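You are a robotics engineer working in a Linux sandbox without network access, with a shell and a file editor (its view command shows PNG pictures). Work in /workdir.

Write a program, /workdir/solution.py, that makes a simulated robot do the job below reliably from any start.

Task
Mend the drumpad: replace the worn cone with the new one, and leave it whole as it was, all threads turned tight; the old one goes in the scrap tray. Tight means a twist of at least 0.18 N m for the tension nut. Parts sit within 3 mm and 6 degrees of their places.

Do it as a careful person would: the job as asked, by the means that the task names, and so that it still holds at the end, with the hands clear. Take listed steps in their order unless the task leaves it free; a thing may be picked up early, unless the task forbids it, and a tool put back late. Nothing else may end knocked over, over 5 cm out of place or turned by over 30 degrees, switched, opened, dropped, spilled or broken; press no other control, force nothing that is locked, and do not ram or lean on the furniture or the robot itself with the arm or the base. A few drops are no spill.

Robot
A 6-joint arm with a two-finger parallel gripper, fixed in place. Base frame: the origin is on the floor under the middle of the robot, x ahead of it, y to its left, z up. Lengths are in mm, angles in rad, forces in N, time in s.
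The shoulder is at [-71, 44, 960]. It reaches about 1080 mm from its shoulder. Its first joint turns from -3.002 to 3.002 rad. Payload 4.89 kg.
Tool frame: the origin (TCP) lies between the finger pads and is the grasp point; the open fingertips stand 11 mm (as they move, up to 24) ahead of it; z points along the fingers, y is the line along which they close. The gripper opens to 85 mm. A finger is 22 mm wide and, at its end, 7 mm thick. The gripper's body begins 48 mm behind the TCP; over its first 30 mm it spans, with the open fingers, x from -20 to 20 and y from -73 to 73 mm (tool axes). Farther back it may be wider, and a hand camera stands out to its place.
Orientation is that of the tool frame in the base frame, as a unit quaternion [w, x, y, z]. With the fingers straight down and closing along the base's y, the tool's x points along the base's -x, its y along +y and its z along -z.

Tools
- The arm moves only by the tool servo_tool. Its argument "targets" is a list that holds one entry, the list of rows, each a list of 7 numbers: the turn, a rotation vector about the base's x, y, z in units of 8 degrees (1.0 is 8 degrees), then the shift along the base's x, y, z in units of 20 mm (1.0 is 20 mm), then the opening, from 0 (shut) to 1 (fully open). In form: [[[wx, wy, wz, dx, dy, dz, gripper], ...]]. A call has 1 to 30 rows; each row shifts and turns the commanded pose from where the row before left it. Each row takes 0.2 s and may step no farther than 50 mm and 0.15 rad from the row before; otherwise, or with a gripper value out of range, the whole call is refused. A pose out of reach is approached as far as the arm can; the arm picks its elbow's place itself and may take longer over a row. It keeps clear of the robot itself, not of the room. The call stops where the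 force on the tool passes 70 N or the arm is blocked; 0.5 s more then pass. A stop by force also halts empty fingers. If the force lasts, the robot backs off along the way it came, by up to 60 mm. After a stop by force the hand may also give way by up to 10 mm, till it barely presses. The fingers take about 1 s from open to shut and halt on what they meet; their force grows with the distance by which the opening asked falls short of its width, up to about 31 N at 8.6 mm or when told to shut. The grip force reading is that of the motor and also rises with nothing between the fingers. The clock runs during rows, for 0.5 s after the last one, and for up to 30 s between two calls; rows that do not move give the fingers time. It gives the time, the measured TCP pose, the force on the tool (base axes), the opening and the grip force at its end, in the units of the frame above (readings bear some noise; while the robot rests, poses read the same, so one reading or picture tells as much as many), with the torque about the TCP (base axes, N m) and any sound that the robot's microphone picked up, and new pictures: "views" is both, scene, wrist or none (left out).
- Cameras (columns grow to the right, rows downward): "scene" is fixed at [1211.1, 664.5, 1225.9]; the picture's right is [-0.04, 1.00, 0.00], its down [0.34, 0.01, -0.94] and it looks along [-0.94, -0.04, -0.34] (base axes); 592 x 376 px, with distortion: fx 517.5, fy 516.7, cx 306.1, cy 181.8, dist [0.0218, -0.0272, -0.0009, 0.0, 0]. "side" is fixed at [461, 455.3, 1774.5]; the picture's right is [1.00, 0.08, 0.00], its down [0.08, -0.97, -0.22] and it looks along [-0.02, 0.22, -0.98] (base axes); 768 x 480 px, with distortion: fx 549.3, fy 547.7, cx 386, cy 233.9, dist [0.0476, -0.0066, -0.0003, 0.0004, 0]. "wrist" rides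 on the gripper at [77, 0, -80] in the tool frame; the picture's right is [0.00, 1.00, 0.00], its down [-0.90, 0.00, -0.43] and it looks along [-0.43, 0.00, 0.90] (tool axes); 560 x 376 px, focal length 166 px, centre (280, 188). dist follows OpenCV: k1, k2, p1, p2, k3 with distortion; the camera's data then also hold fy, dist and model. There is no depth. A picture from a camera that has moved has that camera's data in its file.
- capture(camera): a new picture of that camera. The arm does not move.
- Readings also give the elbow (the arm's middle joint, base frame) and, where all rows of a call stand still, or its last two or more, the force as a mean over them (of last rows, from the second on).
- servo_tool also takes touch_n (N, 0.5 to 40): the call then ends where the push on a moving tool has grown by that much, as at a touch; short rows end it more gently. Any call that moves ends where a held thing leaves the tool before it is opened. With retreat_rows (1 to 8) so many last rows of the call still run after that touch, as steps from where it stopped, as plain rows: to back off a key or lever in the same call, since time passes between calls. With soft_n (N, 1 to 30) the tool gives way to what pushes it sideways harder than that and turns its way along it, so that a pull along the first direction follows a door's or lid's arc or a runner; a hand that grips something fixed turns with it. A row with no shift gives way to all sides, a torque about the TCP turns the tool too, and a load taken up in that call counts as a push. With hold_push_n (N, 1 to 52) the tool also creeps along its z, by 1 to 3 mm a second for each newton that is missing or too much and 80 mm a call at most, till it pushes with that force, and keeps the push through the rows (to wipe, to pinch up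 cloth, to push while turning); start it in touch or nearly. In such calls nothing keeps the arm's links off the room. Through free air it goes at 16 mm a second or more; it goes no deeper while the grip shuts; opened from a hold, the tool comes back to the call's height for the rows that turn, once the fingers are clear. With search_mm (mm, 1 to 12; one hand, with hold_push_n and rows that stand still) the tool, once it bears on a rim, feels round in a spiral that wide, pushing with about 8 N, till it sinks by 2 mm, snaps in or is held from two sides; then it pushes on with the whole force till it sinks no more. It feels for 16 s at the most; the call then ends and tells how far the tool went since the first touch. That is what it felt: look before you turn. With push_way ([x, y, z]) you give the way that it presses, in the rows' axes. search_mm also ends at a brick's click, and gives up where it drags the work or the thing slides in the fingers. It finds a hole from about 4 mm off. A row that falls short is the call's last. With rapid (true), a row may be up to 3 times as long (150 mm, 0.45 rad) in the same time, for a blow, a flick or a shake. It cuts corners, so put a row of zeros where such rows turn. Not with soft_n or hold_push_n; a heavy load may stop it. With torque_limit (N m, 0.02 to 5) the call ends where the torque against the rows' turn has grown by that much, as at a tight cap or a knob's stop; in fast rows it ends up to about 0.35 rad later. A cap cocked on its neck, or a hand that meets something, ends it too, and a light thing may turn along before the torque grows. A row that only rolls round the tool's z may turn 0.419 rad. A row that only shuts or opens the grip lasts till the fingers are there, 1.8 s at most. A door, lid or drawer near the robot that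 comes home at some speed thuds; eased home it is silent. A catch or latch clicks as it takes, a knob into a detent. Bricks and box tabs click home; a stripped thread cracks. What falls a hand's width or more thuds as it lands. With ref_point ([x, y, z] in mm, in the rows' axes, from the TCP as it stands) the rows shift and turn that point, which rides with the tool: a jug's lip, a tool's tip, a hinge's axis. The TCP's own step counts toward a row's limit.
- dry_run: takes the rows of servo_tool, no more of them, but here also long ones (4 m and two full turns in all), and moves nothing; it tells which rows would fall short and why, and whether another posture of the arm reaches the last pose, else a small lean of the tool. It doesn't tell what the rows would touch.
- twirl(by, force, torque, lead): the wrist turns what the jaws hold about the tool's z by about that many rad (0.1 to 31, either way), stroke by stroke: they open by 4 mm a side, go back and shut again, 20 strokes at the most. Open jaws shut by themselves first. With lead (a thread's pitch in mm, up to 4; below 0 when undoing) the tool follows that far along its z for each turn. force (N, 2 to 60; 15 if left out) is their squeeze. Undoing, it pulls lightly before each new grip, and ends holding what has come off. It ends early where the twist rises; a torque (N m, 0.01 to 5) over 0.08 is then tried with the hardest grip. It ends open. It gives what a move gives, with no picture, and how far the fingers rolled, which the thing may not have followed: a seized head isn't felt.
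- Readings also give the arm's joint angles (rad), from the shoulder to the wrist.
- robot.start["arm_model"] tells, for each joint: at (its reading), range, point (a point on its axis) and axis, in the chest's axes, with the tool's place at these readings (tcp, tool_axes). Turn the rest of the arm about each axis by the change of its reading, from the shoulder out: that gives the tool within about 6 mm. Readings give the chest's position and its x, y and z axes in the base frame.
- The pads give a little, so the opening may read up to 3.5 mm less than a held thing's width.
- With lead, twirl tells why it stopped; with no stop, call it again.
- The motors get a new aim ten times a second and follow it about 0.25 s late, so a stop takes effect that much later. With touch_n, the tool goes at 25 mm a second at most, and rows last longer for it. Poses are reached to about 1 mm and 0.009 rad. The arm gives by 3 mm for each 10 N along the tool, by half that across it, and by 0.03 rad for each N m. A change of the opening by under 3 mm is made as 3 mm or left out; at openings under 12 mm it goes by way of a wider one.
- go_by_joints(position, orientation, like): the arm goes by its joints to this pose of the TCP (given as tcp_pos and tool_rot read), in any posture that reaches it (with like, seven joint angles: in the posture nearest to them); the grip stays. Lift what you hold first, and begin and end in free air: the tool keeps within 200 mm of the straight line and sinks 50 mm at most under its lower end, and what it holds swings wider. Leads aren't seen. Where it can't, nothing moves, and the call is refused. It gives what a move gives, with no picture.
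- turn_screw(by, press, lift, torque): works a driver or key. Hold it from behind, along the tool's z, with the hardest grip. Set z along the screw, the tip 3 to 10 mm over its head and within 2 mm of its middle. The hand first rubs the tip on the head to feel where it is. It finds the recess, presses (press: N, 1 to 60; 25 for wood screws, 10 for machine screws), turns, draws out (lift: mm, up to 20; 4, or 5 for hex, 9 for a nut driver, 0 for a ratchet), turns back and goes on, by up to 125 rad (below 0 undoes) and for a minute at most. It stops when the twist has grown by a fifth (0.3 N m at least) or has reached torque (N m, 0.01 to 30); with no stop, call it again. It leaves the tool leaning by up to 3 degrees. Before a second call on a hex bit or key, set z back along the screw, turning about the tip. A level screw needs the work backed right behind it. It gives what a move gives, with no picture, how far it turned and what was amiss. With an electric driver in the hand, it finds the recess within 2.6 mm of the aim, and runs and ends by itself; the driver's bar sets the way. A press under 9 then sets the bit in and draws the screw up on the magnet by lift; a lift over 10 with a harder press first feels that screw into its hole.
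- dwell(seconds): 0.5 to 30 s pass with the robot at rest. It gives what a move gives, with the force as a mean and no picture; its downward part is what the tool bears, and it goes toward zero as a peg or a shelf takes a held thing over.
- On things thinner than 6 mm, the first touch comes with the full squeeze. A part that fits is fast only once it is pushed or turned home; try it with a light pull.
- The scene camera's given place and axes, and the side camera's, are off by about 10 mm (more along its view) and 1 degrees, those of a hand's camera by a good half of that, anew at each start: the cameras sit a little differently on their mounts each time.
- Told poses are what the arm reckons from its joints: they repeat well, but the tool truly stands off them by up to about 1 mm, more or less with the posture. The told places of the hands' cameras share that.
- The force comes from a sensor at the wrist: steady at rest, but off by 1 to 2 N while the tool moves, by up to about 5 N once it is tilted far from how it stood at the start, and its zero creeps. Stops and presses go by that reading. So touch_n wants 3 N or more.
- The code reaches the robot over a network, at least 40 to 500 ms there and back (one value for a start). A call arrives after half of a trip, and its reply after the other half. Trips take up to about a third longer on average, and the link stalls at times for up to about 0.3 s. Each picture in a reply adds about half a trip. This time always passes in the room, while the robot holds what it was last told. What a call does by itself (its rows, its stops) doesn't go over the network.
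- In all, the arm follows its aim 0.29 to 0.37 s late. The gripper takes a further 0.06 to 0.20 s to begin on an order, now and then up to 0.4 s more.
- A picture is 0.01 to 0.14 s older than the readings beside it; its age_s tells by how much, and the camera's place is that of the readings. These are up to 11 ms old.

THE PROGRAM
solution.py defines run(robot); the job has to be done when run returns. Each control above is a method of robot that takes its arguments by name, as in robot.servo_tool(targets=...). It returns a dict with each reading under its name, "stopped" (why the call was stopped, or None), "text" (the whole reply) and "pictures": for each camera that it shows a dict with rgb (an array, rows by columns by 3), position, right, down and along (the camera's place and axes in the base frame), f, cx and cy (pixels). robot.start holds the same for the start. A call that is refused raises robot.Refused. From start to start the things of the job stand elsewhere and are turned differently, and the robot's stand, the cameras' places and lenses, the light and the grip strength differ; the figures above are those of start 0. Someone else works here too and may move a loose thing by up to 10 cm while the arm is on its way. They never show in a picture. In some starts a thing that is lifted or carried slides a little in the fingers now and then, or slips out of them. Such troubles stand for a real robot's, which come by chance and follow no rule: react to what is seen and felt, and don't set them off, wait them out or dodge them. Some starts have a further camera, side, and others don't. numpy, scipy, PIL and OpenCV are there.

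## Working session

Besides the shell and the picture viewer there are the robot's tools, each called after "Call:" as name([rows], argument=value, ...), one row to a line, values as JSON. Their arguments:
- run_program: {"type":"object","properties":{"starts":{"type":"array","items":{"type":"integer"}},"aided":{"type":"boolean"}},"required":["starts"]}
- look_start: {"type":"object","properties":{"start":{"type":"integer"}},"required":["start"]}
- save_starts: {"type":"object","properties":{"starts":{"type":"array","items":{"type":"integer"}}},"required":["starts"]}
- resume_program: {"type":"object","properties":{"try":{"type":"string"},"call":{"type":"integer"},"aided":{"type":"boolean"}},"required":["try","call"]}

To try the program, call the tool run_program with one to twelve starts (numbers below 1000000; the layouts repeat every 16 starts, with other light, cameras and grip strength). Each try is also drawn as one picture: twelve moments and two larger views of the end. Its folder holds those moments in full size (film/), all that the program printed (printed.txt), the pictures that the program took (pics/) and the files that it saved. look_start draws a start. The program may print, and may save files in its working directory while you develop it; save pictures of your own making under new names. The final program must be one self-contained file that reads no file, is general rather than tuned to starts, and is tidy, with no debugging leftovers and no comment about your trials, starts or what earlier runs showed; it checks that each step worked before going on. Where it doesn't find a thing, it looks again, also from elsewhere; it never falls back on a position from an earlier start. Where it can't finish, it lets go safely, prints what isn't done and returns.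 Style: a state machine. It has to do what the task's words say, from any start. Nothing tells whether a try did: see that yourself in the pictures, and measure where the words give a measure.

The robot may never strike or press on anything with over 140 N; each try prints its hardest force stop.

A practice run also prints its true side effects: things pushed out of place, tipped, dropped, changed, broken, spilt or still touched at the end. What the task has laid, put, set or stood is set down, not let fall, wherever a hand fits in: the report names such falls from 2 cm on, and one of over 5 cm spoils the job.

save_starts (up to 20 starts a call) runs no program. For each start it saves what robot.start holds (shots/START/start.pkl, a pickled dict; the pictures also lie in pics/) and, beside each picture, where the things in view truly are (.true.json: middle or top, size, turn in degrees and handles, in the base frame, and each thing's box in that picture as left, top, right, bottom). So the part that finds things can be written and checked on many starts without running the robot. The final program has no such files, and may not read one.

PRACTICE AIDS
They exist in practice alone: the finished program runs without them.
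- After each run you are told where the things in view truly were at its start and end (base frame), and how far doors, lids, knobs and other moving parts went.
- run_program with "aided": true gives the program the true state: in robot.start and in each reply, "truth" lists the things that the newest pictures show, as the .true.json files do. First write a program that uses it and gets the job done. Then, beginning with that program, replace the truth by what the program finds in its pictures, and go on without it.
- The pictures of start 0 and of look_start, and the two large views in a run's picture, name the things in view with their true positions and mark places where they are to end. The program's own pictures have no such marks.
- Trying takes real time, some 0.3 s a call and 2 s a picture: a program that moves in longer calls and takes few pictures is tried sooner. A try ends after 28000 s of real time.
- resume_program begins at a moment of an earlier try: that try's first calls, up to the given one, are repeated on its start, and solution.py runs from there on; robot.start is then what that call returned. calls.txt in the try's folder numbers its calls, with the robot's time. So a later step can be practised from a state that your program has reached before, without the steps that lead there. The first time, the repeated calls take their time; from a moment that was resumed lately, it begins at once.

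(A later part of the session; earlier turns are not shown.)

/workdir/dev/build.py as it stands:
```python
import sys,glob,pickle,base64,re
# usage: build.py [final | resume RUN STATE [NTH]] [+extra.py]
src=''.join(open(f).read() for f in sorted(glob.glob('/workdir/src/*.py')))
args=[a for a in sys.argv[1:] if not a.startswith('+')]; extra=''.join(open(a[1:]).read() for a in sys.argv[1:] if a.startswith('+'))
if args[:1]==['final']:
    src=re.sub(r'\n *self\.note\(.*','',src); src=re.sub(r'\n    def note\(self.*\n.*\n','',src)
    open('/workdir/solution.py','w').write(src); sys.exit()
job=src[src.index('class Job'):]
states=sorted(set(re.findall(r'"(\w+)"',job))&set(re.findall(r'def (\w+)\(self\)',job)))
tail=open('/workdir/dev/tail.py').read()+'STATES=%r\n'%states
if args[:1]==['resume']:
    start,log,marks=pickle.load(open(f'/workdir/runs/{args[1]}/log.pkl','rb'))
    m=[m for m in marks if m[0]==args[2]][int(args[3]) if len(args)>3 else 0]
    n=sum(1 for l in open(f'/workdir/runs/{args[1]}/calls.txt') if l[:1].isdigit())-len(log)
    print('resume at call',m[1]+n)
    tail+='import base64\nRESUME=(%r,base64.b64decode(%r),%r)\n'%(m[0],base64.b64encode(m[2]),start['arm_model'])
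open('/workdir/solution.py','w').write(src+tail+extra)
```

```bash
cd /workdir; cat src/f_things.py
```

```text
# ---------------------------------------------------------------- the things

def posts(xy, radius, top):
    """Upright cylinders that stand for a thing when poses are planned: x, y, radius and the z of the top."""
    xy = np.reshape(xy, (-1, 2))
    return np.column_stack([xy, np.broadcast_to(radius, len(xy)), np.broadcast_to(top, len(xy))])


def strokes_of(curves):
    return np.vstack([np.stack([curve[:-1], curve[1:]], 1) for curve in curves])


def closed_ring(radius, height):
    return at(radius * unit(np.linspace(0, TAU, int(min(2.5 * radius, 70)) + 4)), height)


class Thing:
    """A rigid thing at a pose. Subclasses give its contour as short strokes and points on its outside, in its own axes."""

    colour = None

    def __init__(self, name, middle=(0.0, 0.0, 0.0), way=0.0):
        self.name, self.middle, self.axes = name, np.array(middle, float), turn(UP * way)

    def posed(self, middle, axes):
        other = copy(self)
        other.middle, other.axes = middle, axes
        return other

    @property
    def tilt(self):
        return np.arccos(np.clip(self.axes[2, 2], -1, 1))

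    @property
    def way(self):
        """The bearing of the x axis; a thing that is not upright leans that way."""
        return bearing(self.axes[:, 1]) - np.pi / 2

    def parts(self):
        return [self]

    def points(self):
        return self.middle + self.outside() @ self.axes.T

    def strokes(self, view):
        return self.middle + self.contour((view.place - self.middle) @ self.axes) @ self.axes.T

    def match(self, views, shifts=np.zeros((1, 3))):
        """How well the contour lies on edges, with the thing shifted by each of some vectors."""
        score, total = np.zeros(len(shifts)), 0.0
        for view in views:
            strokes = self.strokes(view)
            ends = view.pixels(strokes[view.sees(strokes).all(1)]).astype(np.float32)
            if len(ends):
                steps = ends[:, 1] - ends[:, 0]
                moves = (view.pixels(self.middle + shifts) - view.pixels(self.middle)).astype(np.float32)
                edges = cv2.remap(view.edges, ends.mean(1) + moves[:, None], None, cv2.INTER_LINEAR)
                score -= np.tensordot(edges, unit(2 * bearing(steps)) * length(steps)[:, None], 2)
                total += length(steps).sum()
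        return score / np.sqrt((total + 30) * 100 * len(views))

    def adjusted(self, views, half, step, turns=(0.0,)):
        """The best match nearby, shifted on the level and turned, with its score."""
        shifts = at(grid((0, 0), half, step).reshape(-1, 2), 0.0)
        turned = [turn(UP * change) @ self.axes for change in turns]
        scores = np.array([self.posed(self.middle, axes).match(views, shifts) for axes in turned])
        row, column = np.unravel_index(np.argmax(scores), scores.shape)
        return self.posed(self.middle + shifts[column], turned[row]), float(scores[row, column])


class Tray(Thing):
    colour, CLEAR, FAINT = "red", 0.3, 0.25

    @staticmethod
    def rim(half):
        ways = unit(np.linspace(0, TAU, 73))
        return at(half * ways / np.sum(ways ** 12, 1)[:, None] ** (1 / 12), TRAY_TOP)

    def contour(self, eye):
        return strokes_of([self.rim(TRAY_HALF), self.rim(TRAY_HALF - 3)])

    def outside(self):
        return self.rim(TRAY_HALF - 2)

    def posts(self):
        return posts(self.points()[:, :2], 4, self.middle[2] + TRAY_TOP)

    def contains(self, point):
        return np.abs((point - self.middle) @ self.axes)[:2].max() < TRAY_HALF - 6

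    def recognised(self, views, place, half):
        tray = self.posed(place, np.eye(3)).adjusted(views, half, 2.0, all_round(96)[:24])[0]
        return tray.adjusted(views, 3, 0.5, np.arange(-3, 4) * 0.02)


class Piece(Thing):
    """A small turned part that rests at one of some tilts.

    Its profile gives radius and height from the foot up. A hold gives, for one of those tilts, a height on the
    piece's axis, the place of that point between the pads, the width there and the leans of the hand, the best first.
    """

    def __init__(self, name, colour=None):
        super().__init__(name)
        self.colour = colour
        self.radii, self.heights = np.array(self.PROFILE).T
        self.half = self.heights[-1] / 2

    def resting(self, place, tilt=0.0, way=0.0):
        lowest = np.min((self.heights - self.half) * np.cos(tilt) - self.radii * np.sin(tilt))
        return self.posed(place - UP * lowest, turn(UP * way) @ turn([0.0, tilt, 0.0]))

    def resting_tilt(self):
        return min(self.HOLDS, key=lambda tilt: abs(tilt - self.tilt))

    def lies(self):
        return 0 < self.resting_tilt() < np.pi

    def is_held_well(self, place, axes):
        """Whether fingers at a pose are on its sides, at the height of its hold."""
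        height, between_pads = self.HOLDS[self.resting_tilt()][:2]
        return abs(self.axes[:, 2] @ axes[:, 1]) < 0.5 and length(place + axes @ between_pads - self.point(height)) < 10

    def point(self, height):
        return self.middle + self.axes[:, 2] * (height - self.half)

    def outside(self):
        return np.vstack([at(radius * unit(all_round(12)), height - self.half) for radius, height in self.PROFILE])

    def posts(self):
        middles = np.array([self.point(height) for height in self.heights])
        return posts(middles[:, :2], self.radii + 1, middles[:, 2] + self.radii * np.sin(self.tilt))

    def contour(self, eye):
        eye = eye + UP * self.half
        curves = [closed_ring(*rim) for rim in self.RIMS]
        for (r0, h0), (r1, h1) in zip(self.PROFILE, self.PROFILE[1:]):
            cosine = (r0 + (r1 - r0) / max(h1 - h0, 1e-6) * (eye[2] - h0)) / max(length(eye[:2]), 1e-6)
            for side in (-1, 1) if abs(cosine) < 1 and h1 > h0 else ():
                way = unit(bearing(eye) + side * np.arccos(cosine))
                curves.append(np.linspace(at(r0 * way, h0), at(r1 * way, h1), int((h1 - h0) / 2.5) + 2))
        strokes = strokes_of(curves)
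        middles = strokes.mean(1, keepdims=True)
        rays = middles + (eye - middles) / length(eye - middles)[..., None] * np.arange(1.5, 44, 1.5)[:, None]
        hidden = length(rays[..., :2]) < np.interp(rays[..., 2], self.heights, self.radii, 0, 0) - 0.6
        return strokes[~hidden.any(1)] - UP * self.half

    def fitted(self, views, half):
        turns = np.arange(-3, 4) if self.lies() else np.zeros(1)
        return self.adjusted(views, half, 1.0, turns * 0.1)[0].adjusted(views, 1.5, 0.25, turns * 0.03)

    def recognised(self, views, place, half):
        """The resting pose near a place that matches best, with its score. Upside down, a nut is much like another's round shadow."""
        poses = [self.resting(place, tilt) for tilt in self.HOLDS]
        rough = [pose.adjusted(views, half, 1.5, all_round(24 if pose.lies() else 1))[0] for pose in poses]
        piece, score = max((piece.fitted(views, 3) for piece in rough), key=lambda found: found[1])
        return piece, score * (0.8 if piece.resting_tilt() == np.pi else 1.0)


class Nut(Piece):
    PROFILE = ((7.1, 0.0), (7.1, 24.0), (NUT_RADIUS, 24.0), (NUT_RADIUS, NUT_LENGTH))
    RIMS = ((3.0, 0.0), PROFILE[0], *PROFILE[2:])
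    HOLDS = {0.0: (38.0, (0.0, 0.0, 0.0), 25.6, (0.0, 0.14, 0.28, -0.14, -0.28, 0.4, -0.4)),
             1.33: (29.5, (-3.0, 0.0, 15.0), 25.6, (-0.84, -0.72, -0.95, -0.62, -0.3, 0.0, 0.3)),
             np.pi / 2: (29.5, (-3.0, 0.0, 15.0), 25.6, (-0.84, -0.95, -0.72, -0.62, -0.3, 0.0, 0.3)),
             np.pi: (7.5, (-5.0, 0.0, 17.7), 14.2, (0.7, 0.62, 0.3, 0.0, -0.3))}
    LET_GO_TILTS, OTHER_WIDTHS, OTHER_TURNS = (0.0, 0.1, 1.55), (14.2, NUT_LENGTH), np.array([-1, 1]) * np.pi / 2
    OPENING, SQUEEZE, POOR_GRIP, CLEAR, FAINT = 46.0, 0.0, -25.0, 0.2, 0.12


class Cone(Piece):
    PROFILE = RIMS = ((17.5, 0.0), (17.5, 17.0), (5.0, 36.0))
    HOLDS = {0.0: (12.0, (0.0, 0.0, 16.0), 27.0, (0.0, 0.12, 0.22, 0.35, -0.22, 0.5, -0.35, -0.5, 0.65, -0.65)),
             np.pi / 2: (10.0, (-3.0, 0.0, 11.5), 27.0, (-0.84, -0.72, -0.6, -0.3, 0.0, 0.3)),
             2.15: (10.0, (-3.0, 0.0, 11.5), 27.0, (-0.95, -0.6, -0.3, 0.0, 0.3))}
    LET_GO_TILTS, OTHER_WIDTHS, OTHER_TURNS = (0.0, 0.3, 0.55, np.pi / 2), (27.0,), all_round(20)
    OPENING, SQUEEZE, POOR_GRIP, CLEAR, FAINT = 50.0, 23.0, -45.0, 0.25, 0.2


class Round(Thing):
    """The head, the hoop or both. The middle is that of the mesh, and the x axis points at an ear.

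    An outline gives height, radius, kind and side of a ring. The wall, between two radii, is where the fingers pinch.
    """

    CLEAR, FAINT = 0.8, 0.5

    def __init__(self, middle, axes):
        self.name, self.middle, self.axes = type(self).__name__.lower(), middle, axes

    def own_ears(self):
        return at(STUD_CIRCLE * unit(self.EARS), EAR_TOP - MESH_HEIGHT)

    def own_rings(self):
        return [(UP * (height - MESH_HEIGHT), *rest) for height, *rest in self.OUTLINES]

    def contour(self, eye):
        return strokes_of([centre + closed_ring(radius, 0.0) for centre, radius, _, _ in self.own_rings()])

    def outside(self):
        mesh = closed_ring(45.0, 0.0)[::4] if self.MESH else np.empty((0, 3))
        return np.vstack([closed_ring(HOOP_RADIUS, self.FOOT - MESH_HEIGHT), mesh, self.own_ears() * 1.1 - UP * 4])

    def ears(self):
        return self.middle + self.own_ears() @ self.axes.T

    def posts(self):
        rim, ears = self.middle + closed_ring(np.mean(self.WALL), self.TOP - MESH_HEIGHT) @ self.axes.T, self.ears()
        mesh = posts(self.middle[:2], RIM_BORE, self.middle[2])[:self.MESH]
        return np.vstack([posts(rim[:, :2], 6, rim[:, 2]), posts(ears[:, :2], 10, ears[:, 2]), mesh])

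    def covers(self, thing):
        own = self.posts()
        return (cdist(thing.points()[:, :2], own[:, :2]) - own[:, 2]).min() < 3

    def sits_at(self, other, tilt=0.03):
        """Whether this is where another part is; the turn counts if both have ears."""
        turned = len(self.EARS) and len(other.EARS) and abs(wrap(self.way - other.way, TAU / 3)) > 0.05
        return length(self.middle - other.middle) < 3.2 and length(self.axes[:, 2] - other.axes[:, 2]) < tilt and not turned

    def outline_scores(self, views, middles, axes, width=1.3):
        """How clearly the outlines show, some pixels wide, at each of many poses near this one."""
        scores = np.zeros(len(middles))
        for view, (centre, radius, kind, side) in product(views, self.own_rings()):
            eye, angles = (view.place - self.middle) @ self.axes - centre, all_round(48 if radius > 40 else 20)
            angles = angles[side * (unit(angles) @ eye[:2] - radius) >= 0]
            if len(angles):
                own = circle(centre, radius + np.array([[-1], [0], [1]]) * width * length(eye) / view.focal[0], angles)
                scores += contrast(kind, *(view.light_at(middles[:, None] + points @ axes.swapaxes(1, 2)) for points in own)).sum(1)
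        return scores

    def fitted(self, views, spread, pivot=None):
        """The pose that fits the outlines best, and how much of them shows there. The spread is that of a pivot."""
        fit = PoseFit(self.own_rings(), views, self.middle, self.axes, self.middle if pivot is None else pivot, spread).refine((2.5, 1.5, 1.2))
        return self.posed(*fit.frame(fit.values)), fit.support(*range(len(self.OUTLINES)))

    def with_ears(self, views):
        """The same pose, turned about its axis to where the ears show that the wall doesn't hide."""
        if not len(self.EARS):
            return self
        turns, scores = all_round(1800) - TAU / 6, 0.0
        ears = at(STUD_CIRCLE * unit(turns), EAR_TOP - MESH_HEIGHT)
        strokes = ears[:, None, None] + strokes_of([closed_ring(HOLE_RADIUS, 0.0), closed_ring(EAR_RADIUS, 0.0)])
        for view in (view.within(self.middle, self.axes) for view in views):
            in_sight = np.sum((ears - view.place)[:, :2] * unit(turns), axis=1) < view.place[2] / 2
            scores += (view.on_edges(view.pixels(strokes)).sum(1) * in_sight).reshape(3, -1).sum(0)
        expected = np.abs(turns[:600]) < 0.06
        return self.posed(self.middle, self.axes @ turn(UP * turns[np.argmax(scores * (1 + 0.4 * expected))]))

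    def closed_in_on(self, views, middle):
        """The pose near a middle that shows best, by drawing poses at random round the best ones so far."""
        chance, best, spread = np.random.default_rng(0), np.array([[*middle, 0.0, 0.0]]), np.array([*[self.SLACK] * 3, 0.25, 0.25])
        for narrow in 0.7 ** np.arange(9):
            values = chance.choice(best, 1500) + chance.normal(size=(1500, 5)) * spread * narrow
            middles, axes = values[:, :3], turn(at(values[:, 3:], 0.0)) @ turn(UP * self.way)
            order = np.argsort(-self.posed(middle, self.axes).outline_scores(views, middles, axes, 1.3 + 1.5 * narrow))
            best = values[order[:30]]
        return self.posed(middles[order[0]], axes[order[0]])

    def recognised(self, views, place, half):
        """The pose near a place that fits best, flat or leaning, with its score."""
        height, radius, gap, step = self.DARK_RING
        places, levels = grid(place, half + radius + 8, step), place[2] + np.arange(4, 100, 8)
        scores = np.array([sum(circle_score(view, places, z + height - MESH_HEIGHT, radius, "line", gap) for view in views) for z in levels])
        scores *= length(places - place[:2]) < half
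        peaks = np.argwhere(scores == ndimage.maximum_filter(scores, (5, 15, 15)))
        middles = [at(places[row, column], levels[level]) for level, row, column in peaks[np.argsort(-scores[tuple(peaks.T)])[:3]]]
        seeds = [self] + [self.closed_in_on(views, middle) for middle in middles]
        part, support = max((seed.fitted(views, [4, 4, 4, 0.05, 0.05]) for seed in seeds), key=lambda found: found[1])
        return part.with_ears(views), support

    def pinches(self):
        """The grasps on the wall, each with its flaw: the camera is not over an ear, or the fingers slant, worst if that dips the camera."""
        for angle, side in product(all_round(24), (-1, 1)):
            heading, tip = angle + side * np.pi / 2, at(np.mean(self.WALL) * unit(angle), PINCH_HEIGHT - MESH_HEIGHT - fingertips(0))
            for lean in {0.0, round(-lean_of(self.axes @ attitude(heading)), 1)}:
                axes = leaning(heading, lean)
                place = tip + UP * 11 * abs(np.sin(lean)) - axes[:, 2] * fingertips(0)
                yield (-place @ axes, axes.T), abs(wrap(angle + side * np.pi / 6, TAU / 3)) + max(2.8 * lean, -1.2 * lean)

    def fits_grip(self, width):
        return abs(width - np.ptp(self.WALL)) < 2.2


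class Head(Round):
    OUTLINES = ((MESH_HEIGHT, SPOT_RADIUS, "line", 0), (RIM_TOP, RIM_BORE, "either", -1), (RIM_TOP, RIM_RADIUS, "either", -1))
    FOOT, TOP, WALL, MESH, EARS = HEAD_FOOT, RIM_TOP, (RIM_BORE, RIM_RADIUS), True, THIRDS[:0]
    DARK_RING, SLACK = (MESH_HEIGHT, SPOT_RADIUS, 0.0, 1.0), 3.0


class Hoop(Round):
    OUTLINES = ((HOOP_TOP, HOOP_BORE, "lighter", -1), (HOOP_TOP, HOOP_BORE, "darker", 1),
                (HOOP_TOP, HOOP_RADIUS, "either", -1), (HOOP_TOP, HOOP_RADIUS, "darker", 1))
    FOOT, TOP, WALL, MESH, EARS = HOOP_FOOT, HOOP_TOP, (HOOP_BORE, HOOP_RADIUS), False, THIRDS
    DARK_RING, SLACK = (HOOP_TOP - 3, 84.5, 9.0, 2.0), 10.0


class Stack(Hoop):
    """The head with the hoop on it."""

    OUTLINES = (*Hoop.OUTLINES, Head.OUTLINES[0], (RIM_TOP, RIM_RADIUS, "darker", -1))
    FOOT, WALL, MESH = HEAD_FOOT, (RIM_BORE, HOOP_RADIUS), True

    def parts(self):
        return [Head(self.middle, self.axes), Hoop(self.middle, self.axes)]
```

```bash
cd /workdir; cat src/d_view.py src/e_drum.py; python dev/build.py final; python -m pyflakes solution.py 2>&1 | head; awk 'length>140' solution.py | wc -l; awk 'length>120' solution.py | wc -l; wc solution.py
```

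```text
# ---------------------------------------------------------------- pictures

def fingertips(width):
    """How far the fingertips stand ahead of the TCP."""
    return 23.5 - 12.5 * (width / 85.0) ** 2.2


class View:
    """A picture with its camera. A mount is a correction of the camera: a shift and a turn in its own axes."""

    def __init__(self, picture, mount=None, width=None):
        self.rgb = np.ascontiguousarray(picture["rgb"], np.float32)
        self.light = np.log(self.rgb.mean(2) + 12.0)
        self.told_place = np.array(picture["position"], float)
        self.told_axes = np.array([picture[name] for name in ("right", "down", "along")], float).T
        self.focal = np.array([picture["f"], picture.get("fy", picture["f"])])
        self.middle = np.array([picture["cx"], picture["cy"]])
        self.dist = picture.get("dist", np.zeros(5))
        self.remount(np.zeros(6) if mount is None else mount)
        self.clear = np.ones(self.light.shape, np.float32)
        if width is not None:
            self.hide_fingers(width)

    def remount(self, mount):
        self.place = self.told_place + self.told_axes @ mount[:3]
        self.axes = self.told_axes @ turn(mount[3:])

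    def within(self, origin, axes):
        """The same view in the frame of a thing."""
        other = copy(self)
        other.place, other.axes = (self.place - origin) @ axes, axes.T @ self.axes
        return other

    def hide_fingers(self, width):
        """Marks the part of a wrist picture that the gripper covers."""
        half, tip = width / 2, fingertips(width)
        for side in (-1, 1):
            self.hide([(x, side * y, z) for x in (-12, 12) for y in (half - 1.5, half + 9) for z in (tip + 1, tip - 40)])
            self.hide([(x, side * y, z) for x in (-12, 20)
                       for y, z in ((half + 1, tip - 38), (half + 25, tip - 44), (half / 4 + 70, -95), (6, -95))])
        self.hide([(x, y, z) for x in (-12, 36) for y in (-40, 40) for z in (-57, -85)])

    def hide(self, tool_points):
        local = (np.array(tool_points, float) - CAMERA_PLACE) @ CAMERA_AXES
        self.clear[self.cover(self.told_place + local @ self.told_axes.T)] = 0.0

    def cover(self, points):
        """The pixels that a convex thing covers."""
        mask = np.zeros(self.light.shape, np.uint8)
        return cv2.fillConvexPoly(mask, cv2.convexHull(np.round(self.pixels(points)).astype(np.int32)), 1) > 0

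    def pixels(self, points):
        local = (points - self.place) @ self.axes
        depth = np.maximum(local[..., 2], 1.0)
        x, y = np.clip(local[..., 0] / depth, -2, 2), np.clip(local[..., 1] / depth, -2, 2)
        k1, k2, p1, p2, k3 = self.dist
        r2 = np.minimum(x * x + y * y, 1.0)
        gain = 1 + r2 * (k1 + r2 * (k2 + r2 * k3))
        bent = np.stack([x * gain + 2 * p1 * x * y + p2 * (r2 + 2 * x * x),
                         y * gain + 2 * p2 * x * y + p1 * (r2 + 2 * y * y)], -1)
        return bent * self.focal + self.middle - 0.5

    def on_level(self, pixels, z):
        """Where the rays of wrist camera pixels meet a level plane."""
        rays = at((pixels + 0.5 - self.middle) / self.focal, 1.0) @ self.axes.T
        return self.place + rays * ((z - self.place[2]) / np.minimum(rays[..., 2], -1e-3))[..., None]

    def sample(self, image, points, beyond=0.0):
        """An image's values at points in space."""
        pixels = self.pixels(points).astype(np.float32).reshape(-1, points.shape[-2], 2)
        values = cv2.remap(image, pixels, None, cv2.INTER_LINEAR, borderMode=cv2.BORDER_CONSTANT, borderValue=beyond)
        return values.reshape(points.shape[:-1] + image.shape[2:])

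    def sees(self, points):
        return self.sample(self.clear, points) > 0.99

    @cached_property
    def edges(self):
        """The edges as a field of vectors at twice their normals' angle, about 1 long on any clear edge."""
        colour = cv2.GaussianBlur(np.log(self.rgb + 25.0), (0, 0), 0.7)
        down, right = np.gradient(colour, axis=(0, 1))
        field = np.dstack([(right ** 2 - down ** 2).mean(2), (2 * right * down).mean(2)])
        scale = cv2.dilate(length(field), np.ones((5, 5))) + FAINT_EDGE ** 2
        return (field * (cv2.erode(self.clear, np.ones((3, 3))) / scale)[..., None]).astype(np.float32)

    def on_edges(self, ends):
        """How well strokes lie along edges, from -1 to 1. Their ends are pixels, in rows of strokes."""
        edges = cv2.remap(self.edges, ends.mean(2).astype(np.float32), None, cv2.INTER_LINEAR)
        return -np.sum(edges * unit(2 * bearing(ends[:, :, 1] - ends[:, :, 0])), axis=-1)

    def light_at(self, points):
        """The light at points in space, nan where they aren't seen."""
        return self.sample(np.where(self.clear > 0, self.light, np.nan).astype(np.float32), points, np.nan)

    def erase(self, strokes):
        """Takes the edges along some strokes out."""
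        lines = np.round(self.pixels(strokes)).astype(np.int32)
        self.edges[cv2.polylines(np.zeros(self.light.shape, np.uint8), lines, False, 1, 2) > 0] = 0.0


def grid(centre, half, step):
    """Level places on a square grid, rows along y and columns along x."""
    ticks = np.arange(-round(half / step), round(half / step) + 1) * step
    return np.stack(np.meshgrid(ticks, ticks), -1) + np.asarray(centre)[:2]


def shifted(image, offset):
    """An image of a grid, read at an offset in cells."""
    matrix = np.array([[1, 0, -offset[0]], [0, 1, -offset[1]]], np.float32)
    return cv2.warpAffine(image, matrix, image.shape[1::-1], borderValue=np.nan)


def peak(score, places):
    index = np.unravel_index(np.argmax(score), score.shape)
    return places[index], float(score[index])


def ring_score(view, places, z):
    """How much each place of a grid looks like the middle of a dark hoop round a light mesh."""
    step = places[0, 1, 0] - places[0, 0, 0]
    light = view.light_at(at(places, z))
    inside = cv2.GaussianBlur(light, (3, 3), 0)
    contrasts = []
    for way in unit(np.arange(20) * TAU / 20) / step:
        ring = np.fmin(shifted(light, way * (HOOP_RADIUS - 4)), shifted(light, way * (HOOP_RADIUS - 1)))
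        contrasts.append(np.minimum(shifted(inside, way * 62), shifted(inside, way * 32)) - ring)
    contrasts = np.sort(np.nan_to_num(np.minimum(contrasts, 0.9)), axis=0)
    return np.maximum(contrasts[1:10].mean(0), 0.0)


def circle(centre, radius, angles):
    return at(centre[:2] + np.asarray(radius)[..., None] * unit(angles), centre[2])


def all_round(count):
    return np.arange(count) * TAU / count


def outline(view, ring, span):
    """Pixels on a ring's outline, within a span of where it is expected, with their weights.

    A ring is a level circle: centre, radius, kind and side. The kind is "lighter" or "darker" (on the outside),
    "either", or "line" for a thin dark stroke. The side is 1 for the part toward the camera, -1 for the rest, 0 for all.
    """
    centre, radius, kind, side = ring
    angles = all_round(144 if radius > 40 else 48)
    pixel = max((centre - view.place) @ view.axes[:, 2], 30.0) / view.focal[0]
    reach = int(3 * span / pixel) + 9
    points = circle(centre, radius + np.arange(-reach, reach + 1)[None, :] * pixel / 3, angles[:, None])
    light = ndimage.gaussian_filter1d(view.sample(view.light, points), 0.7, axis=0, mode="wrap")
    order = 2 if kind == "line" else 1
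    strength = ndimage.gaussian_filter1d(light, 2.4, axis=1, order=order)[:, 8:-8] * 3 ** order
    strength = {"darker": -strength, "either": np.abs(strength)}.get(kind, strength)
    rays, best = np.arange(len(angles)), 1 + np.argmax(strength[:, 1:-1], axis=1)
    before, top, after = (strength[rays, best + k] for k in (-1, 0, 1))
    good = (top > 0.012) & (top > before) & (top > after) & view.sees(points).all(1)
    good &= side * (unit(angles) @ (view.place - centre)[:2] - radius) >= 0
    part = (before - after) / (2 * np.minimum(before + after - 2 * top, -1e-9))
    found = points[rays, best + 8] + part[:, None] * (points[rays, best + 9] - points[rays, best + 8])
    return view.pixels(found[good]), np.sqrt(np.minimum(top[good] / 0.06, 1.0) / len(angles))


def misfit(view, ring, pixels):
    """How far outline pixels lie off a ring, in pixels, with strays toned down."""
    centre, radius = ring[:2]
    points = view.on_level(pixels, centre[2])
    off = (length(points[:, :2] - centre[:2]) - radius) * view.focal[0] / ((points - view.place) @ view.axes[:, 2])
    return off / (1 + (off / 0.5) ** 2) ** 0.25


def contrast(kind, inner, middle, outer):
    """How much the light across an outline looks like a kind of outline."""
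    step = np.minimum(inner, outer) - middle if kind == "line" else outer - inner
    return np.nan_to_num(np.clip({"darker": -step, "either": np.abs(step)}.get(kind, step), -0.1, 0.22))


def circle_score(view, places, z, radius, kind, least_gap=0.0):
    """How clearly a circle's outline shows round each place of a grid."""
    step = places[0, 1, 0] - places[0, 0, 0]
    gap = max(1.2 * ((at(places.mean((0, 1)), z) - view.place) @ view.axes[:, 2]) / view.focal[0], step, least_gap)
    light = view.light_at(at(places, z))
    return sum(contrast(kind, *(shifted(light, way * (radius + k * gap)) for k in (-1, 0, 1))) for way in unit(all_round(24)) / step) / 24


def find_spot(view, near, z, half):
    """The middle of a head whose mesh is at z, by the hoop and then by the small circle, and how clear the hoop is."""
    places = grid(near, half + 100, 2.0)
    rough, score = peak(ring_score(view, places, z + 13) * (length(places - near[:2]) < half), places)
    places = grid(rough, 30, 0.5)
    return peak(circle_score(view, places, z, SPOT_RADIUS, "line") * (length(places - rough) < 12), places)[0], score


class RingFit:
    """Fits values to the outlines of rings in some views. Subclasses give the rings and the views for the values."""

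    def __init__(self, views, guess, spread):
        self.views, self.guess, self.spread = views, np.array(guess, float), np.array(spread, float)
        self.values, self.marks = self.guess.copy(), []

    def seen_from(self, values):
        return self.views

    def refine(self, spans, count=None):
        for span in spans:
            self.solve([(v, r, *outline(view, ring, span)) for v, view in enumerate(self.seen_from(self.values))
                        for r, ring in enumerate(self.rings(self.values)[:count])])
        return self

    def misfits(self, values):
        views, rings = self.seen_from(values), self.rings(values)
        return [misfit(views[v], rings[r], pixels) for v, r, pixels, _ in self.marks]

    def solve(self, marks):
        def residuals(change):
            values = self.guess + change * self.spread
            return np.concatenate([off * mark[3] for off, mark in zip(self.misfits(values), marks)] + [change * 0.1])

        self.marks = marks
        self.values = self.guess + least_squares(residuals, (self.values - self.guess) / self.spread).x * self.spread

    def support(self, *rings):
        """The share of some rings' outline that shows where the fit puts it, as a mean over the views."""
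        return sum(np.sum(mark[3][np.abs(off) < 0.55] ** 2)
                   for off, mark in zip(self.misfits(self.values), self.marks) if mark[1] in rings) / len(self.views)


def head_rings(origin):
    """The rings of the hoop and the head, over the point of the table under the drum's middle."""
    return [(origin + UP * MESH_HEIGHT, SPOT_RADIUS, "line", 0),
            (origin + UP * HOOP_TOP, HOOP_RADIUS, "lighter", -1), (origin + UP * RIM_TOP, RIM_RADIUS, "darker", -1)]


def best_third(score, places, centre, angles):
    """The bearing at which three places on the circle of studs score best together."""
    cells = (centre + STUD_CIRCLE * unit(angles[:, None] + THIRDS) - places[0, 0]) / (places[0, 1, 0] - places[0, 0, 0])
    return angles[np.argmax(ndimage.map_coordinates(score, cells.T[::-1], order=1).sum(0))]


class DrumFit(RingFit):
    """The wrist camera's mount (6 values), the foot of the drum (3) and the bearing of a nut, from several sides."""

    def __init__(self, views, foot):
        super().__init__(views, [0] * 6 + [*foot, 0], [6, 6, 6, 0.012, 0.012, 0.012, 30, 30, 30, 0.1])
        spots = [head_rings(at(find_spot(view, foot, foot[2] + MESH_HEIGHT, 40)[0], foot[2]))[0] for view in views]
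        self.solve([(v, 0, *outline(view, spot, 2.0)) for v, (view, spot) in enumerate(zip(views, spots))])
        self.refine((3.0, 2.0), 3)
        places = grid(self.values[6:8], 125, 0.7)
        score = sum(circle_score(view, places, self.values[8] + NUT_TOP, NUT_RADIUS, "either") for view in views)
        self.guess[9] = self.values[9] = best_third(score, places, self.values[6:8], all_round(720)[:240])
        self.refine((2.5, 1.5, 1.2))

    def seen_from(self, values):
        for view in self.views:
            view.remount(values[:6])
        return self.views

    def rings(self, values):
        tops = circle(values[6:9] + UP * NUT_TOP, STUD_CIRCLE, values[9] + THIRDS)
        return head_rings(values[6:9]) + [(top, NUT_RADIUS, "either", 0) for top in tops]

    def set_table(self, z):
        """Takes a felt height of the table; the pictures alone can't tell it from the camera's height."""
        self.guess[8] = self.values[8] = z
        self.spread[8] = 0.003
        self.solve(self.marks)
        self.refine((1.5,))


class PoseFit(RingFit):
    """The pose of a thing that has rings round its own axis: the place of a pivot (3 values) and its tilt (2)."""

    def __init__(self, own_rings, views, middle, axes, pivot, spread):
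        tilt = split(axes @ np.diag([1.0, -1.0, -1.0]))[1]
        super().__init__(views, [*pivot, *tilt[:2]], spread)
        self.own_rings, self.lever, self.level_axes = own_rings, turn(-tilt) @ (middle - pivot), turn(-tilt) @ axes

    def frame(self, values):
        tilt = turn(at(values[3:], 0.0))
        return values[:3] + tilt @ self.lever, tilt @ self.level_axes

    def seen_from(self, values):
        return [view.within(*self.frame(values)) for view in self.views]

    def rings(self, values):
        return self.own_rings
python3.13: No module named pyflakes
10
82
  2009  12187 105422 solution.py
```

Call:
run_program(starts=[188,189,190,191,192,193,194,195,196,197,198,199])

```text
start 188: the program ran to its end; ended at 831 s after 345 calls; force stops 0; side effects: none; picture: runs/032_start188/film.png
truly, at the start (base frame, mm): new cone middle [175.0, 701.0, 758.0], turned 121.0 degrees; mesh head middle [365.0, 788.0, 800.0], turned 45.0 degrees; drum hoop middle [357.0, 796.0, 806.0], turned 45.0 degrees; tension nut middle [294.0, 858.0, 817.0], turned 45.0 degrees; tension nut middle [339.0, 691.0, 817.0], turned 45.0 degrees; tension nut middle [461.0, 814.0, 817.0], turned 45.0 degrees; scrap tray top [296.0, 611.0, 744.0], turned -36.0 degrees; scrap tray middle [296.0, 611.0, 755.0], turned -36.0 degrees
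truly, at the end (base frame, mm): new cone middle [365.0, 788.0, 779.0], turned 143.0 degrees; mesh head middle [364.0, 787.0, 800.0], turned 45.0 degrees; drum hoop middle [357.0, 796.0, 806.0], turned 45.0 degrees; tension nut middle [294.0, 858.0, 817.0], turned -163.0 degrees; tension nut middle [339.0, 691.0, 817.0], turned -16.0 degrees; tension nut middle [461.0, 814.0, 817.0], turned 180.0 degrees; worn cone middle [300.0, 611.0, 762.0], turned 87.0 degrees; scrap tray top [296.0, 611.0, 744.0], turned -36.0 degrees; scrap tray middle [296.0, 611.0, 755.0], turned -36.0 degrees; leaflet middle [180.0, 986.0, 873.0], turned 42.0 degrees
The drumpad is mended.

start 189: the program ran to its end; ended at 966 s after 366 calls; force stops 0; side effects: none; picture: runs/032_start189/film.png
truly, at the start (base frame, mm): new cone middle [428.0, 538.0, 758.0], turned 43.0 degrees; mesh head middle [400.0, 682.0, 800.0], turned 45.0 degrees; drum hoop middle [392.0, 690.0, 806.0], turned 45.0 degrees; tension nut middle [330.0, 752.0, 817.0], turned 45.0 degrees; tension nut middle [374.0, 585.0, 817.0], turned 45.0 degrees; tension nut middle [497.0, 708.0, 817.0], turned 45.0 degrees; scrap tray top [267.0, 567.0, 744.0], turned 63.0 degrees
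truly, at the end (base frame, mm): new cone middle [401.0, 682.0, 779.0], turned -27.0 degrees; mesh head middle [400.0, 681.0, 800.0], turned 45.0 degrees; drum hoop middle [393.0, 690.0, 806.0], turned 45.0 degrees; tension nut middle [330.0, 752.0, 817.0], turned -10.0 degrees; tension nut middle [374.0, 585.0, 817.0], turned -156.0 degrees; tension nut middle [497.0, 708.0, 817.0], turned -167.0 degrees; worn cone middle [268.0, 568.0, 762.0], turned -37.0 degrees; scrap tray top [267.0, 567.0, 744.0], turned 63.0 degrees; scrap tray middle [267.0, 567.0, 755.0], turned 63.0 degrees; leaflet middle [185.0, 784.0, 873.0], turned 45.0 degrees
Trouble in put_aside: a move ended early: stopped in row 10: the held thing left the tool; the commanded pose is now the measured one.
The drumpad is mended.

start 190: the program ran to its end; ended at 1089 s after 446 calls; force stops 1, the hardest at 70 N; side effects: none; picture: runs/032_start190/film.png
truly, at the start (base frame, mm): new cone middle [320.0, -908.0, 758.0], turned 7.0 degrees; mesh head middle [349.0, -765.0, 800.0], turned -90.0 degrees; drum hoop middle [361.0, -765.0, 806.0], turned -90.0 degrees; tension nut middle [449.0, -765.0, 817.0], turned -90.0 degrees; tension nut middle [299.0, -678.0, 817.0], turned -90.0 degrees; tension nut middle [299.0, -851.0, 817.0], turned -90.0 degrees; scrap tray top [323.0, -595.0, 744.0], turned -104.0 degrees; scrap tray middle [323.0, -595.0, 755.0], turned -104.0 degrees; leaflet middle [590.0, -710.0, 873.0], turned -86.0 degrees
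truly, at the end (base frame, mm): new cone middle [349.0, -764.0, 779.0], turned 12.0 degrees; mesh head middle [349.0, -764.0, 800.0], turned -91.0 degrees; drum hoop middle [360.0, -765.0, 806.0], turned -90.0 degrees; tension nut middle [449.0, -765.0, 817.0], turned 99.0 degrees; tension nut middle [299.0, -678.0, 817.0], turned 67.0 degrees; tension nut middle [299.0, -851.0, 817.0], turned -161.0 degrees; worn cone middle [321.0, -595.0, 762.0], turned -164.0 degrees; scrap tray top [323.0, -595.0, 744.0], turned -104.0 degrees; scrap tray middle [323.0, -595.0, 755.0], turned -104.0 degrees; leaflet middle [590.0, -710.0, 873.0], turned -86.0 degrees
Trouble in tighten_nut: the hand is stopped at the third nut.
The third nut binds before its seat and comes off again.
The drumpad is mended.

start 191: the program ran to its end; ended at 826 s after 349 calls; force stops 0; side effects: none; picture: runs/032_start191/film.png
truly, at the start (base frame, mm): new cone middle [700.0, 441.0, 758.0], turned -36.0 degrees; mesh head middle [765.0, 349.0, 800.0], turned 0.0 degrees; drum hoop middle [765.0, 360.0, 806.0], turned 0.0 degrees; tension nut middle [765.0, 449.0, 817.0], turned 0.0 degrees; tension nut middle [679.0, 299.0, 817.0], turned 0.0 degrees; tension nut middle [852.0, 299.0, 817.0], turned 0.0 degrees; scrap tray top [630.0, 249.0, 744.0], turned -66.0 degrees; scrap tray middle [630.0, 249.0, 755.0], turned -66.0 degrees; leaflet middle [687.0, 619.0, 873.0], turned 2.0 degrees
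truly, at the end (base frame, mm): new cone middle [765.0, 349.0, 779.0], turned 11.0 degrees; mesh head middle [765.0, 349.0, 800.0], turned 0.0 degrees; drum hoop middle [766.0, 360.0, 806.0], turned 0.0 degrees; tension nut middle [765.0, 449.0, 817.0], turned 129.0 degrees; tension nut middle [679.0, 299.0, 817.0], turned -30.0 degrees; tension nut middle [852.0, 299.0, 817.0], turned 72.0 degrees; worn cone middle [632.0, 247.0, 762.0], turned -70.0 degrees; scrap tray top [630.0, 249.0, 744.0], turned -66.0 degrees; scrap tray middle [630.0, 249.0, 755.0], turned -66.0 degrees; leaflet middle [687.0, 619.0, 873.0], turned 2.0 degrees
The drumpad is mended.

start 192: the program ran to its end; ended at 846 s after 332 calls; force stops 0; side effects: none; picture: runs/032_start192/film.png
truly, at the start (base frame, mm): new cone middle [273.0, 581.0, 758.0], turned 146.0 degrees; mesh head middle [435.0, 717.0, 800.0], turned 45.0 degrees; drum hoop middle [427.0, 725.0, 806.0], turned 45.0 degrees; tension nut middle [365.0, 788.0, 817.0], turned 45.0 degrees; tension nut middle [410.0, 620.0, 817.0], turned 45.0 degrees; tension nut middle [532.0, 743.0, 817.0], turned 45.0 degrees; scrap tray top [411.0, 542.0, 744.0], turned 21.0 degrees
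truly, at the end (base frame, mm): new cone middle [435.0, 718.0, 779.0], turned 139.0 degrees; mesh head middle [435.0, 717.0, 800.0], turned 45.0 degrees; drum hoop middle [428.0, 726.0, 806.0], turned 45.0 degrees; tension nut middle [365.0, 788.0, 817.0], turned -149.0 degrees; tension nut middle [410.0, 620.0, 817.0], turned -41.0 degrees; tension nut middle [532.0, 743.0, 817.0], turned -126.0 degrees; worn cone middle [411.0, 542.0, 762.0], turned -28.0 degrees; scrap tray top [411.0, 542.0, 744.0], turned 21.0 degrees; scrap tray middle [411.0, 542.0, 755.0], turned 21.0 degrees; leaflet middle [252.0, 911.0, 873.0], turned 49.0 degrees
The drumpad is mended.

start 193: the program ran to its end; ended at 1180 s after 467 calls; force stops 0; side effects: none; picture: runs/032_start193/film.png
truly, at the start (base frame, mm): new cone middle [805.0, 383.0, 758.0], turned 97.0 degrees; mesh head middle [865.0, 299.0, 800.0], turned 0.0 degrees; drum hoop middle [865.0, 310.0, 806.0], turned 0.0 degrees; tension nut middle [865.0, 399.0, 817.0], turned 0.0 degrees; tension nut middle [778.0, 249.0, 817.0], turned 0.0 degrees; tension nut middle [952.0, 249.0, 817.0], turned 0.0 degrees; scrap tray top [707.0, 295.0, 744.0], turned -95.0 degrees
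truly, at the end (base frame, mm): new cone middle [866.0, 298.0, 779.0], turned 156.0 degrees; mesh head middle [864.0, 299.0, 800.0], turned 0.0 degrees; drum hoop middle [866.0, 310.0, 806.0], turned 0.0 degrees; tension nut middle [865.0, 399.0, 817.0], turned -127.0 degrees; tension nut middle [778.0, 249.0, 817.0], turned 158.0 degrees; tension nut middle [952.0, 249.0, 817.0], turned 64.0 degrees; worn cone middle [709.0, 294.0, 762.0], turned 28.0 degrees; scrap tray top [707.0, 295.0, 744.0], turned -95.0 degrees; scrap tray middle [707.0, 295.0, 755.0], turned -95.0 degrees; leaflet middle [906.0, 562.0, 873.0], turned 1.0 degrees
Trouble in seat_cone: the cone does not go into its cup.
The drumpad is mended.

start 194: the program ran to its end; ended at 802 s after 340 calls; force stops 0; side effects: none; picture: runs/032_start194/film.png
truly, at the start (base frame, mm): new cone middle [531.0, 594.0, 758.0], turned -108.0 degrees; mesh head middle [400.0, 682.0, 800.0], turned 45.0 degrees; drum hoop middle [392.0, 690.0, 806.0], turned 45.0 degrees; tension nut middle [330.0, 752.0, 817.0], turned 45.0 degrees; tension nut middle [374.0, 585.0, 817.0], turned 45.0 degrees; tension nut middle [497.0, 708.0, 817.0], turned 45.0 degrees; scrap tray top [298.0, 585.0, 744.0], turned -55.0 degrees
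truly, at the end (base frame, mm): new cone middle [401.0, 682.0, 779.0], turned -95.0 degrees; mesh head middle [399.0, 681.0, 800.0], turned 45.0 degrees; drum hoop middle [392.0, 690.0, 806.0], turned 45.0 degrees; tension nut middle [330.0, 752.0, 817.0], turned -48.0 degrees; tension nut middle [374.0, 585.0, 817.0], turned -146.0 degrees; tension nut middle [497.0, 708.0, 817.0], turned -167.0 degrees; worn cone middle [298.0, 586.0, 762.0], turned 10.0 degrees; scrap tray top [298.0, 585.0, 744.0], turned -55.0 degrees; scrap tray middle [298.0, 585.0, 755.0], turned -55.0 degrees; leaflet middle [195.0, 833.0, 873.0], turned 45.0 degrees
The drumpad is mended.

start 195: the program ran to its end; ended at 773 s after 330 calls; force stops 0; side effects: none; picture: runs/032_start195/film.png
truly, at the start (base frame, mm): new cone middle [182.0, 789.0, 758.0], turned 122.0 degrees; mesh head middle [365.0, 788.0, 800.0], turned 45.0 degrees; drum hoop middle [357.0, 796.0, 806.0], turned 45.0 degrees; tension nut middle [294.0, 858.0, 817.0], turned 45.0 degrees; tension nut middle [339.0, 691.0, 817.0], turned 45.0 degrees; tension nut middle [461.0, 814.0, 817.0], turned 45.0 degrees; scrap tray top [276.0, 625.0, 744.0], turned 171.0 degrees
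truly, at the end (base frame, mm): new cone middle [365.0, 787.0, 779.0], turned 123.0 degrees; mesh head middle [365.0, 787.0, 800.0], turned 45.0 degrees; drum hoop middle [358.0, 796.0, 806.0], turned 45.0 degrees; tension nut middle [294.0, 858.0, 817.0], turned -178.0 degrees; tension nut middle [339.0, 691.0, 817.0], turned -144.0 degrees; tension nut middle [461.0, 814.0, 817.0], turned -141.0 degrees; worn cone middle [280.0, 626.0, 762.0], turned 121.0 degrees; scrap tray top [276.0, 625.0, 744.0], turned 171.0 degrees; scrap tray middle [276.0, 625.0, 755.0], turned 171.0 degrees; leaflet middle [138.0, 952.0, 873.0], turned 48.0 degrees
The drumpad is mended.

start 196: the program ran to its end; ended at 810 s after 331 calls; force stops 0; side effects: none; picture: runs/032_start196/film.png
truly, at the start (base frame, mm): new cone middle [94.0, 673.0, 758.0], turned 68.0 degrees; mesh head middle [330.0, 752.0, 800.0], turned 45.0 degrees; drum hoop middle [322.0, 760.0, 806.0], turned 45.0 degrees; tension nut middle [259.0, 823.0, 817.0], turned 45.0 degrees; tension nut middle [304.0, 656.0, 817.0], turned 45.0 degrees; tension nut middle [426.0, 778.0, 817.0], turned 45.0 degrees; scrap tray top [231.0, 645.0, 744.0], turned 12.0 degrees; scrap tray middle [231.0, 645.0, 755.0], turned 12.0 degrees
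truly, at the end (base frame, mm): new cone middle [330.0, 752.0, 779.0], turned 57.0 degrees; mesh head middle [329.0, 751.0, 800.0], turned 45.0 degrees; drum hoop middle [322.0, 760.0, 806.0], turned 45.0 degrees; tension nut middle [259.0, 823.0, 817.0], turned -16.0 degrees; tension nut middle [304.0, 656.0, 817.0], turned -160.0 degrees; tension nut middle [426.0, 778.0, 817.0], turned -157.0 degrees; worn cone middle [233.0, 643.0, 762.0], turned 13.0 degrees; scrap tray top [231.0, 645.0, 744.0], turned 12.0 degrees; scrap tray middle [231.0, 645.0, 755.0], turned 12.0 degrees; leaflet middle [118.0, 922.0, 873.0], turned 44.0 degrees
The drumpad is mended.

start 197: the program ran to its end; ended at 847 s after 364 calls; force stops 0; side effects: none; picture: runs/032_start197/film.png
truly, at the start (base frame, mm): new cone middle [105.0, 609.0, 758.0], turned 37.0 degrees; mesh head middle [294.0, 717.0, 800.0], turned 45.0 degrees; drum hoop middle [286.0, 725.0, 806.0], turned 45.0 degrees; tension nut middle [223.0, 788.0, 817.0], turned 45.0 degrees; tension nut middle [268.0, 620.0, 817.0], turned 45.0 degrees; tension nut middle [391.0, 743.0, 817.0], turned 45.0 degrees; scrap tray top [224.0, 548.0, 744.0], turned 139.0 degrees; scrap tray middle [224.0, 548.0, 755.0], turned 139.0 degrees
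truly, at the end (base frame, mm): new cone middle [294.0, 718.0, 779.0], turned 63.0 degrees; mesh head middle [293.0, 717.0, 800.0], turned 45.0 degrees; drum hoop middle [286.0, 725.0, 806.0], turned 45.0 degrees; tension nut middle [223.0, 788.0, 817.0], turned -176.0 degrees; tension nut middle [268.0, 620.0, 817.0], turned -16.0 degrees; tension nut middle [391.0, 743.0, 817.0], turned -54.0 degrees; worn cone middle [228.0, 548.0, 762.0], turned 83.0 degrees; scrap tray top [224.0, 548.0, 744.0], turned 139.0 degrees; scrap tray middle [224.0, 548.0, 755.0], turned 139.0 degrees; leaflet middle [96.0, 892.0, 873.0], turned 49.0 degrees
The drumpad is mended.

start 198: the program ran to its end; ended at 1026 s after 408 calls; force stops 0; side effects: none; picture: runs/032_start198/film.png
truly, at the start (base frame, mm): new cone middle [113.0, 553.0, 758.0], turned 103.0 degrees; mesh head middle [294.0, 717.0, 800.0], turned 45.0 degrees; drum hoop middle [286.0, 725.0, 806.0], turned 45.0 degrees; tension nut middle [223.0, 788.0, 817.0], turned 45.0 degrees; tension nut middle [268.0, 620.0, 817.0], turned 45.0 degrees; tension nut middle [391.0, 743.0, 817.0], turned 45.0 degrees; scrap tray top [263.0, 534.0, 744.0], turned -53.0 degrees; scrap tray middle [263.0, 534.0, 755.0], turned -53.0 degrees
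truly, at the end (base frame, mm): new cone middle [293.0, 717.0, 779.0], turned -73.0 degrees; mesh head middle [294.0, 717.0, 800.0], turned 45.0 degrees; drum hoop middle [287.0, 726.0, 806.0], turned 45.0 degrees; tension nut middle [223.0, 788.0, 817.0], turned 79.0 degrees; tension nut middle [268.0, 620.0, 817.0], turned -32.0 degrees; tension nut middle [391.0, 743.0, 817.0], turned -172.0 degrees; worn cone middle [266.0, 533.0, 762.0], turned -58.0 degrees; scrap tray top [263.0, 534.0, 744.0], turned -53.0 degrees; scrap tray middle [263.0, 534.0, 755.0], turned -53.0 degrees; leaflet middle [111.0, 882.0, 873.0], turned 42.0 degrees
Trouble in start_nut: a move ended early: stopped in row 5: the held thing left the tool; the commanded pose is now the measured one.
The drumpad is mended.

start 199: the program ran to its end; ended at 812 s after 320 calls; force stops 0; side effects: none; picture: runs/032_start199/film.png
truly, at the start (base frame, mm): new cone middle [242.0, 654.0, 758.0], turned 168.0 degrees; mesh head middle [365.0, 788.0, 800.0], turned 45.0 degrees; drum hoop middle [357.0, 796.0, 806.0], turned 45.0 degrees; tension nut middle [294.0, 858.0, 817.0], turned 45.0 degrees; tension nut middle [339.0, 691.0, 817.0], turned 45.0 degrees; tension nut middle [461.0, 814.0, 817.0], turned 45.0 degrees; scrap tray top [372.0, 638.0, 744.0], turned -51.0 degrees; scrap tray middle [372.0, 638.0, 755.0], turned -51.0 degrees; leaflet middle [183.0, 932.0, 873.0], turned 46.0 degrees
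truly, at the end (base frame, mm): new cone middle [365.0, 788.0, 779.0], turned 170.0 degrees; mesh head middle [365.0, 787.0, 800.0], turned 45.0 degrees; drum hoop middle [358.0, 796.0, 806.0], turned 45.0 degrees; tension nut middle [294.0, 858.0, 817.0], turned -18.0 degrees; tension nut middle [339.0, 691.0, 817.0], turned -52.0 degrees; tension nut middle [461.0, 814.0, 817.0], turned -147.0 degrees; worn cone middle [373.0, 637.0, 762.0], turned -11.0 degrees; scrap tray top [372.0, 638.0, 744.0], turned -51.0 degrees; scrap tray middle [372.0, 638.0, 755.0], turned -51.0 degrees; leaflet middle [183.0, 932.0, 873.0], turned 46.0 degrees
The drumpad is mended.
```

```bash
cd /workdir; ls runs/032_start190 | head; cat runs/032_start190/printed.txt; grep -n -i "stop" runs/032_start190/calls.txt | head -20; sed -n 1,6p runs/032_start190/calls.txt | cut -c1-250
```

```text
calls.txt
film
film.png
pics
printed.txt
solution.py
Trouble in tighten_nut: the hand is stopped at the third nut.
The third nut binds before its seat and comes off again.
The drumpad is mended.
1 1.6 s servo_tool
2 2.6 s servo_tool
3 4.2 s servo_tool
4 4.5 s capture
5 7.0 s servo_tool
6 7.2 s capture
```

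View /workdir/runs/032_start190/film.png

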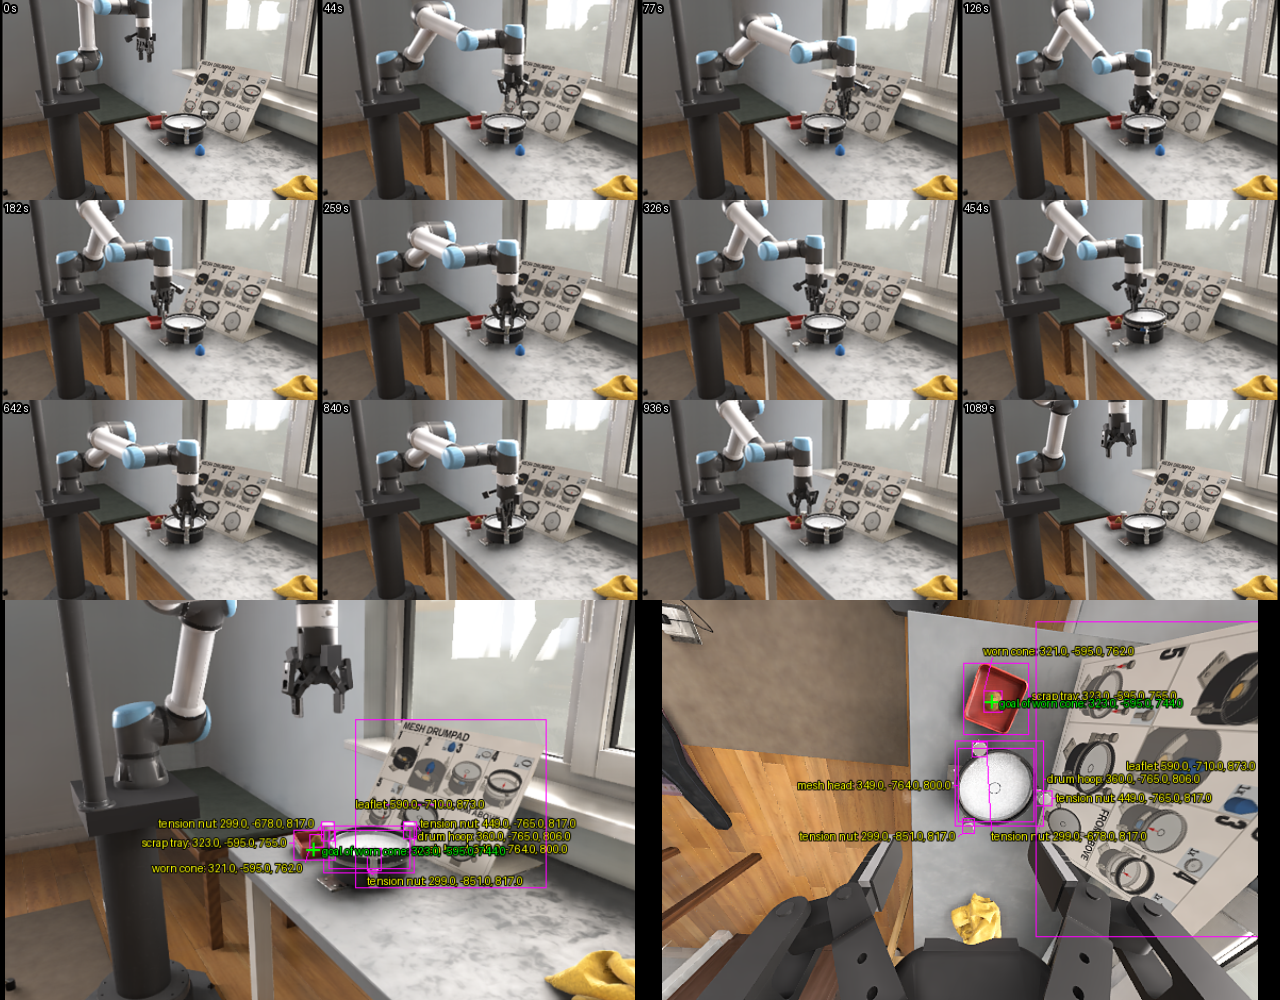

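```bash
cd /workdir; cp solution.py final_v8.py; rm -rf src_v8; cp -r src src_v8; python dev/build.py; cat dev/t1.py; ls runs/032_start190/pics | tail -3
```

```text
import sys
exec(open('/workdir/dev/load.py').read())
R=run_log(sys.argv[1]); log=R[2]
for i in range(int(sys.argv[2]),int(sys.argv[3])):
    n,k,o=log[i]
    if n!='servo_tool': continue
    rows=np.array(k['targets'][0])
    print(i,len(rows),'rot %.2f'%(rows[:,2].sum()*np.radians(8)),'op %.0f'%(rows[-1,6]*85),'w %.3f'%o['joint angles'][-1],'z %.1f'%o['tcp_pos'][2],'T',np.array(o['wrist_torque']),'F',np.array(o['wrist_force']),'%.1f'%o['width'],(o['stopped'] or '')[:30])
497_wrist.png
499_wrist.json
499_wrist.png
```

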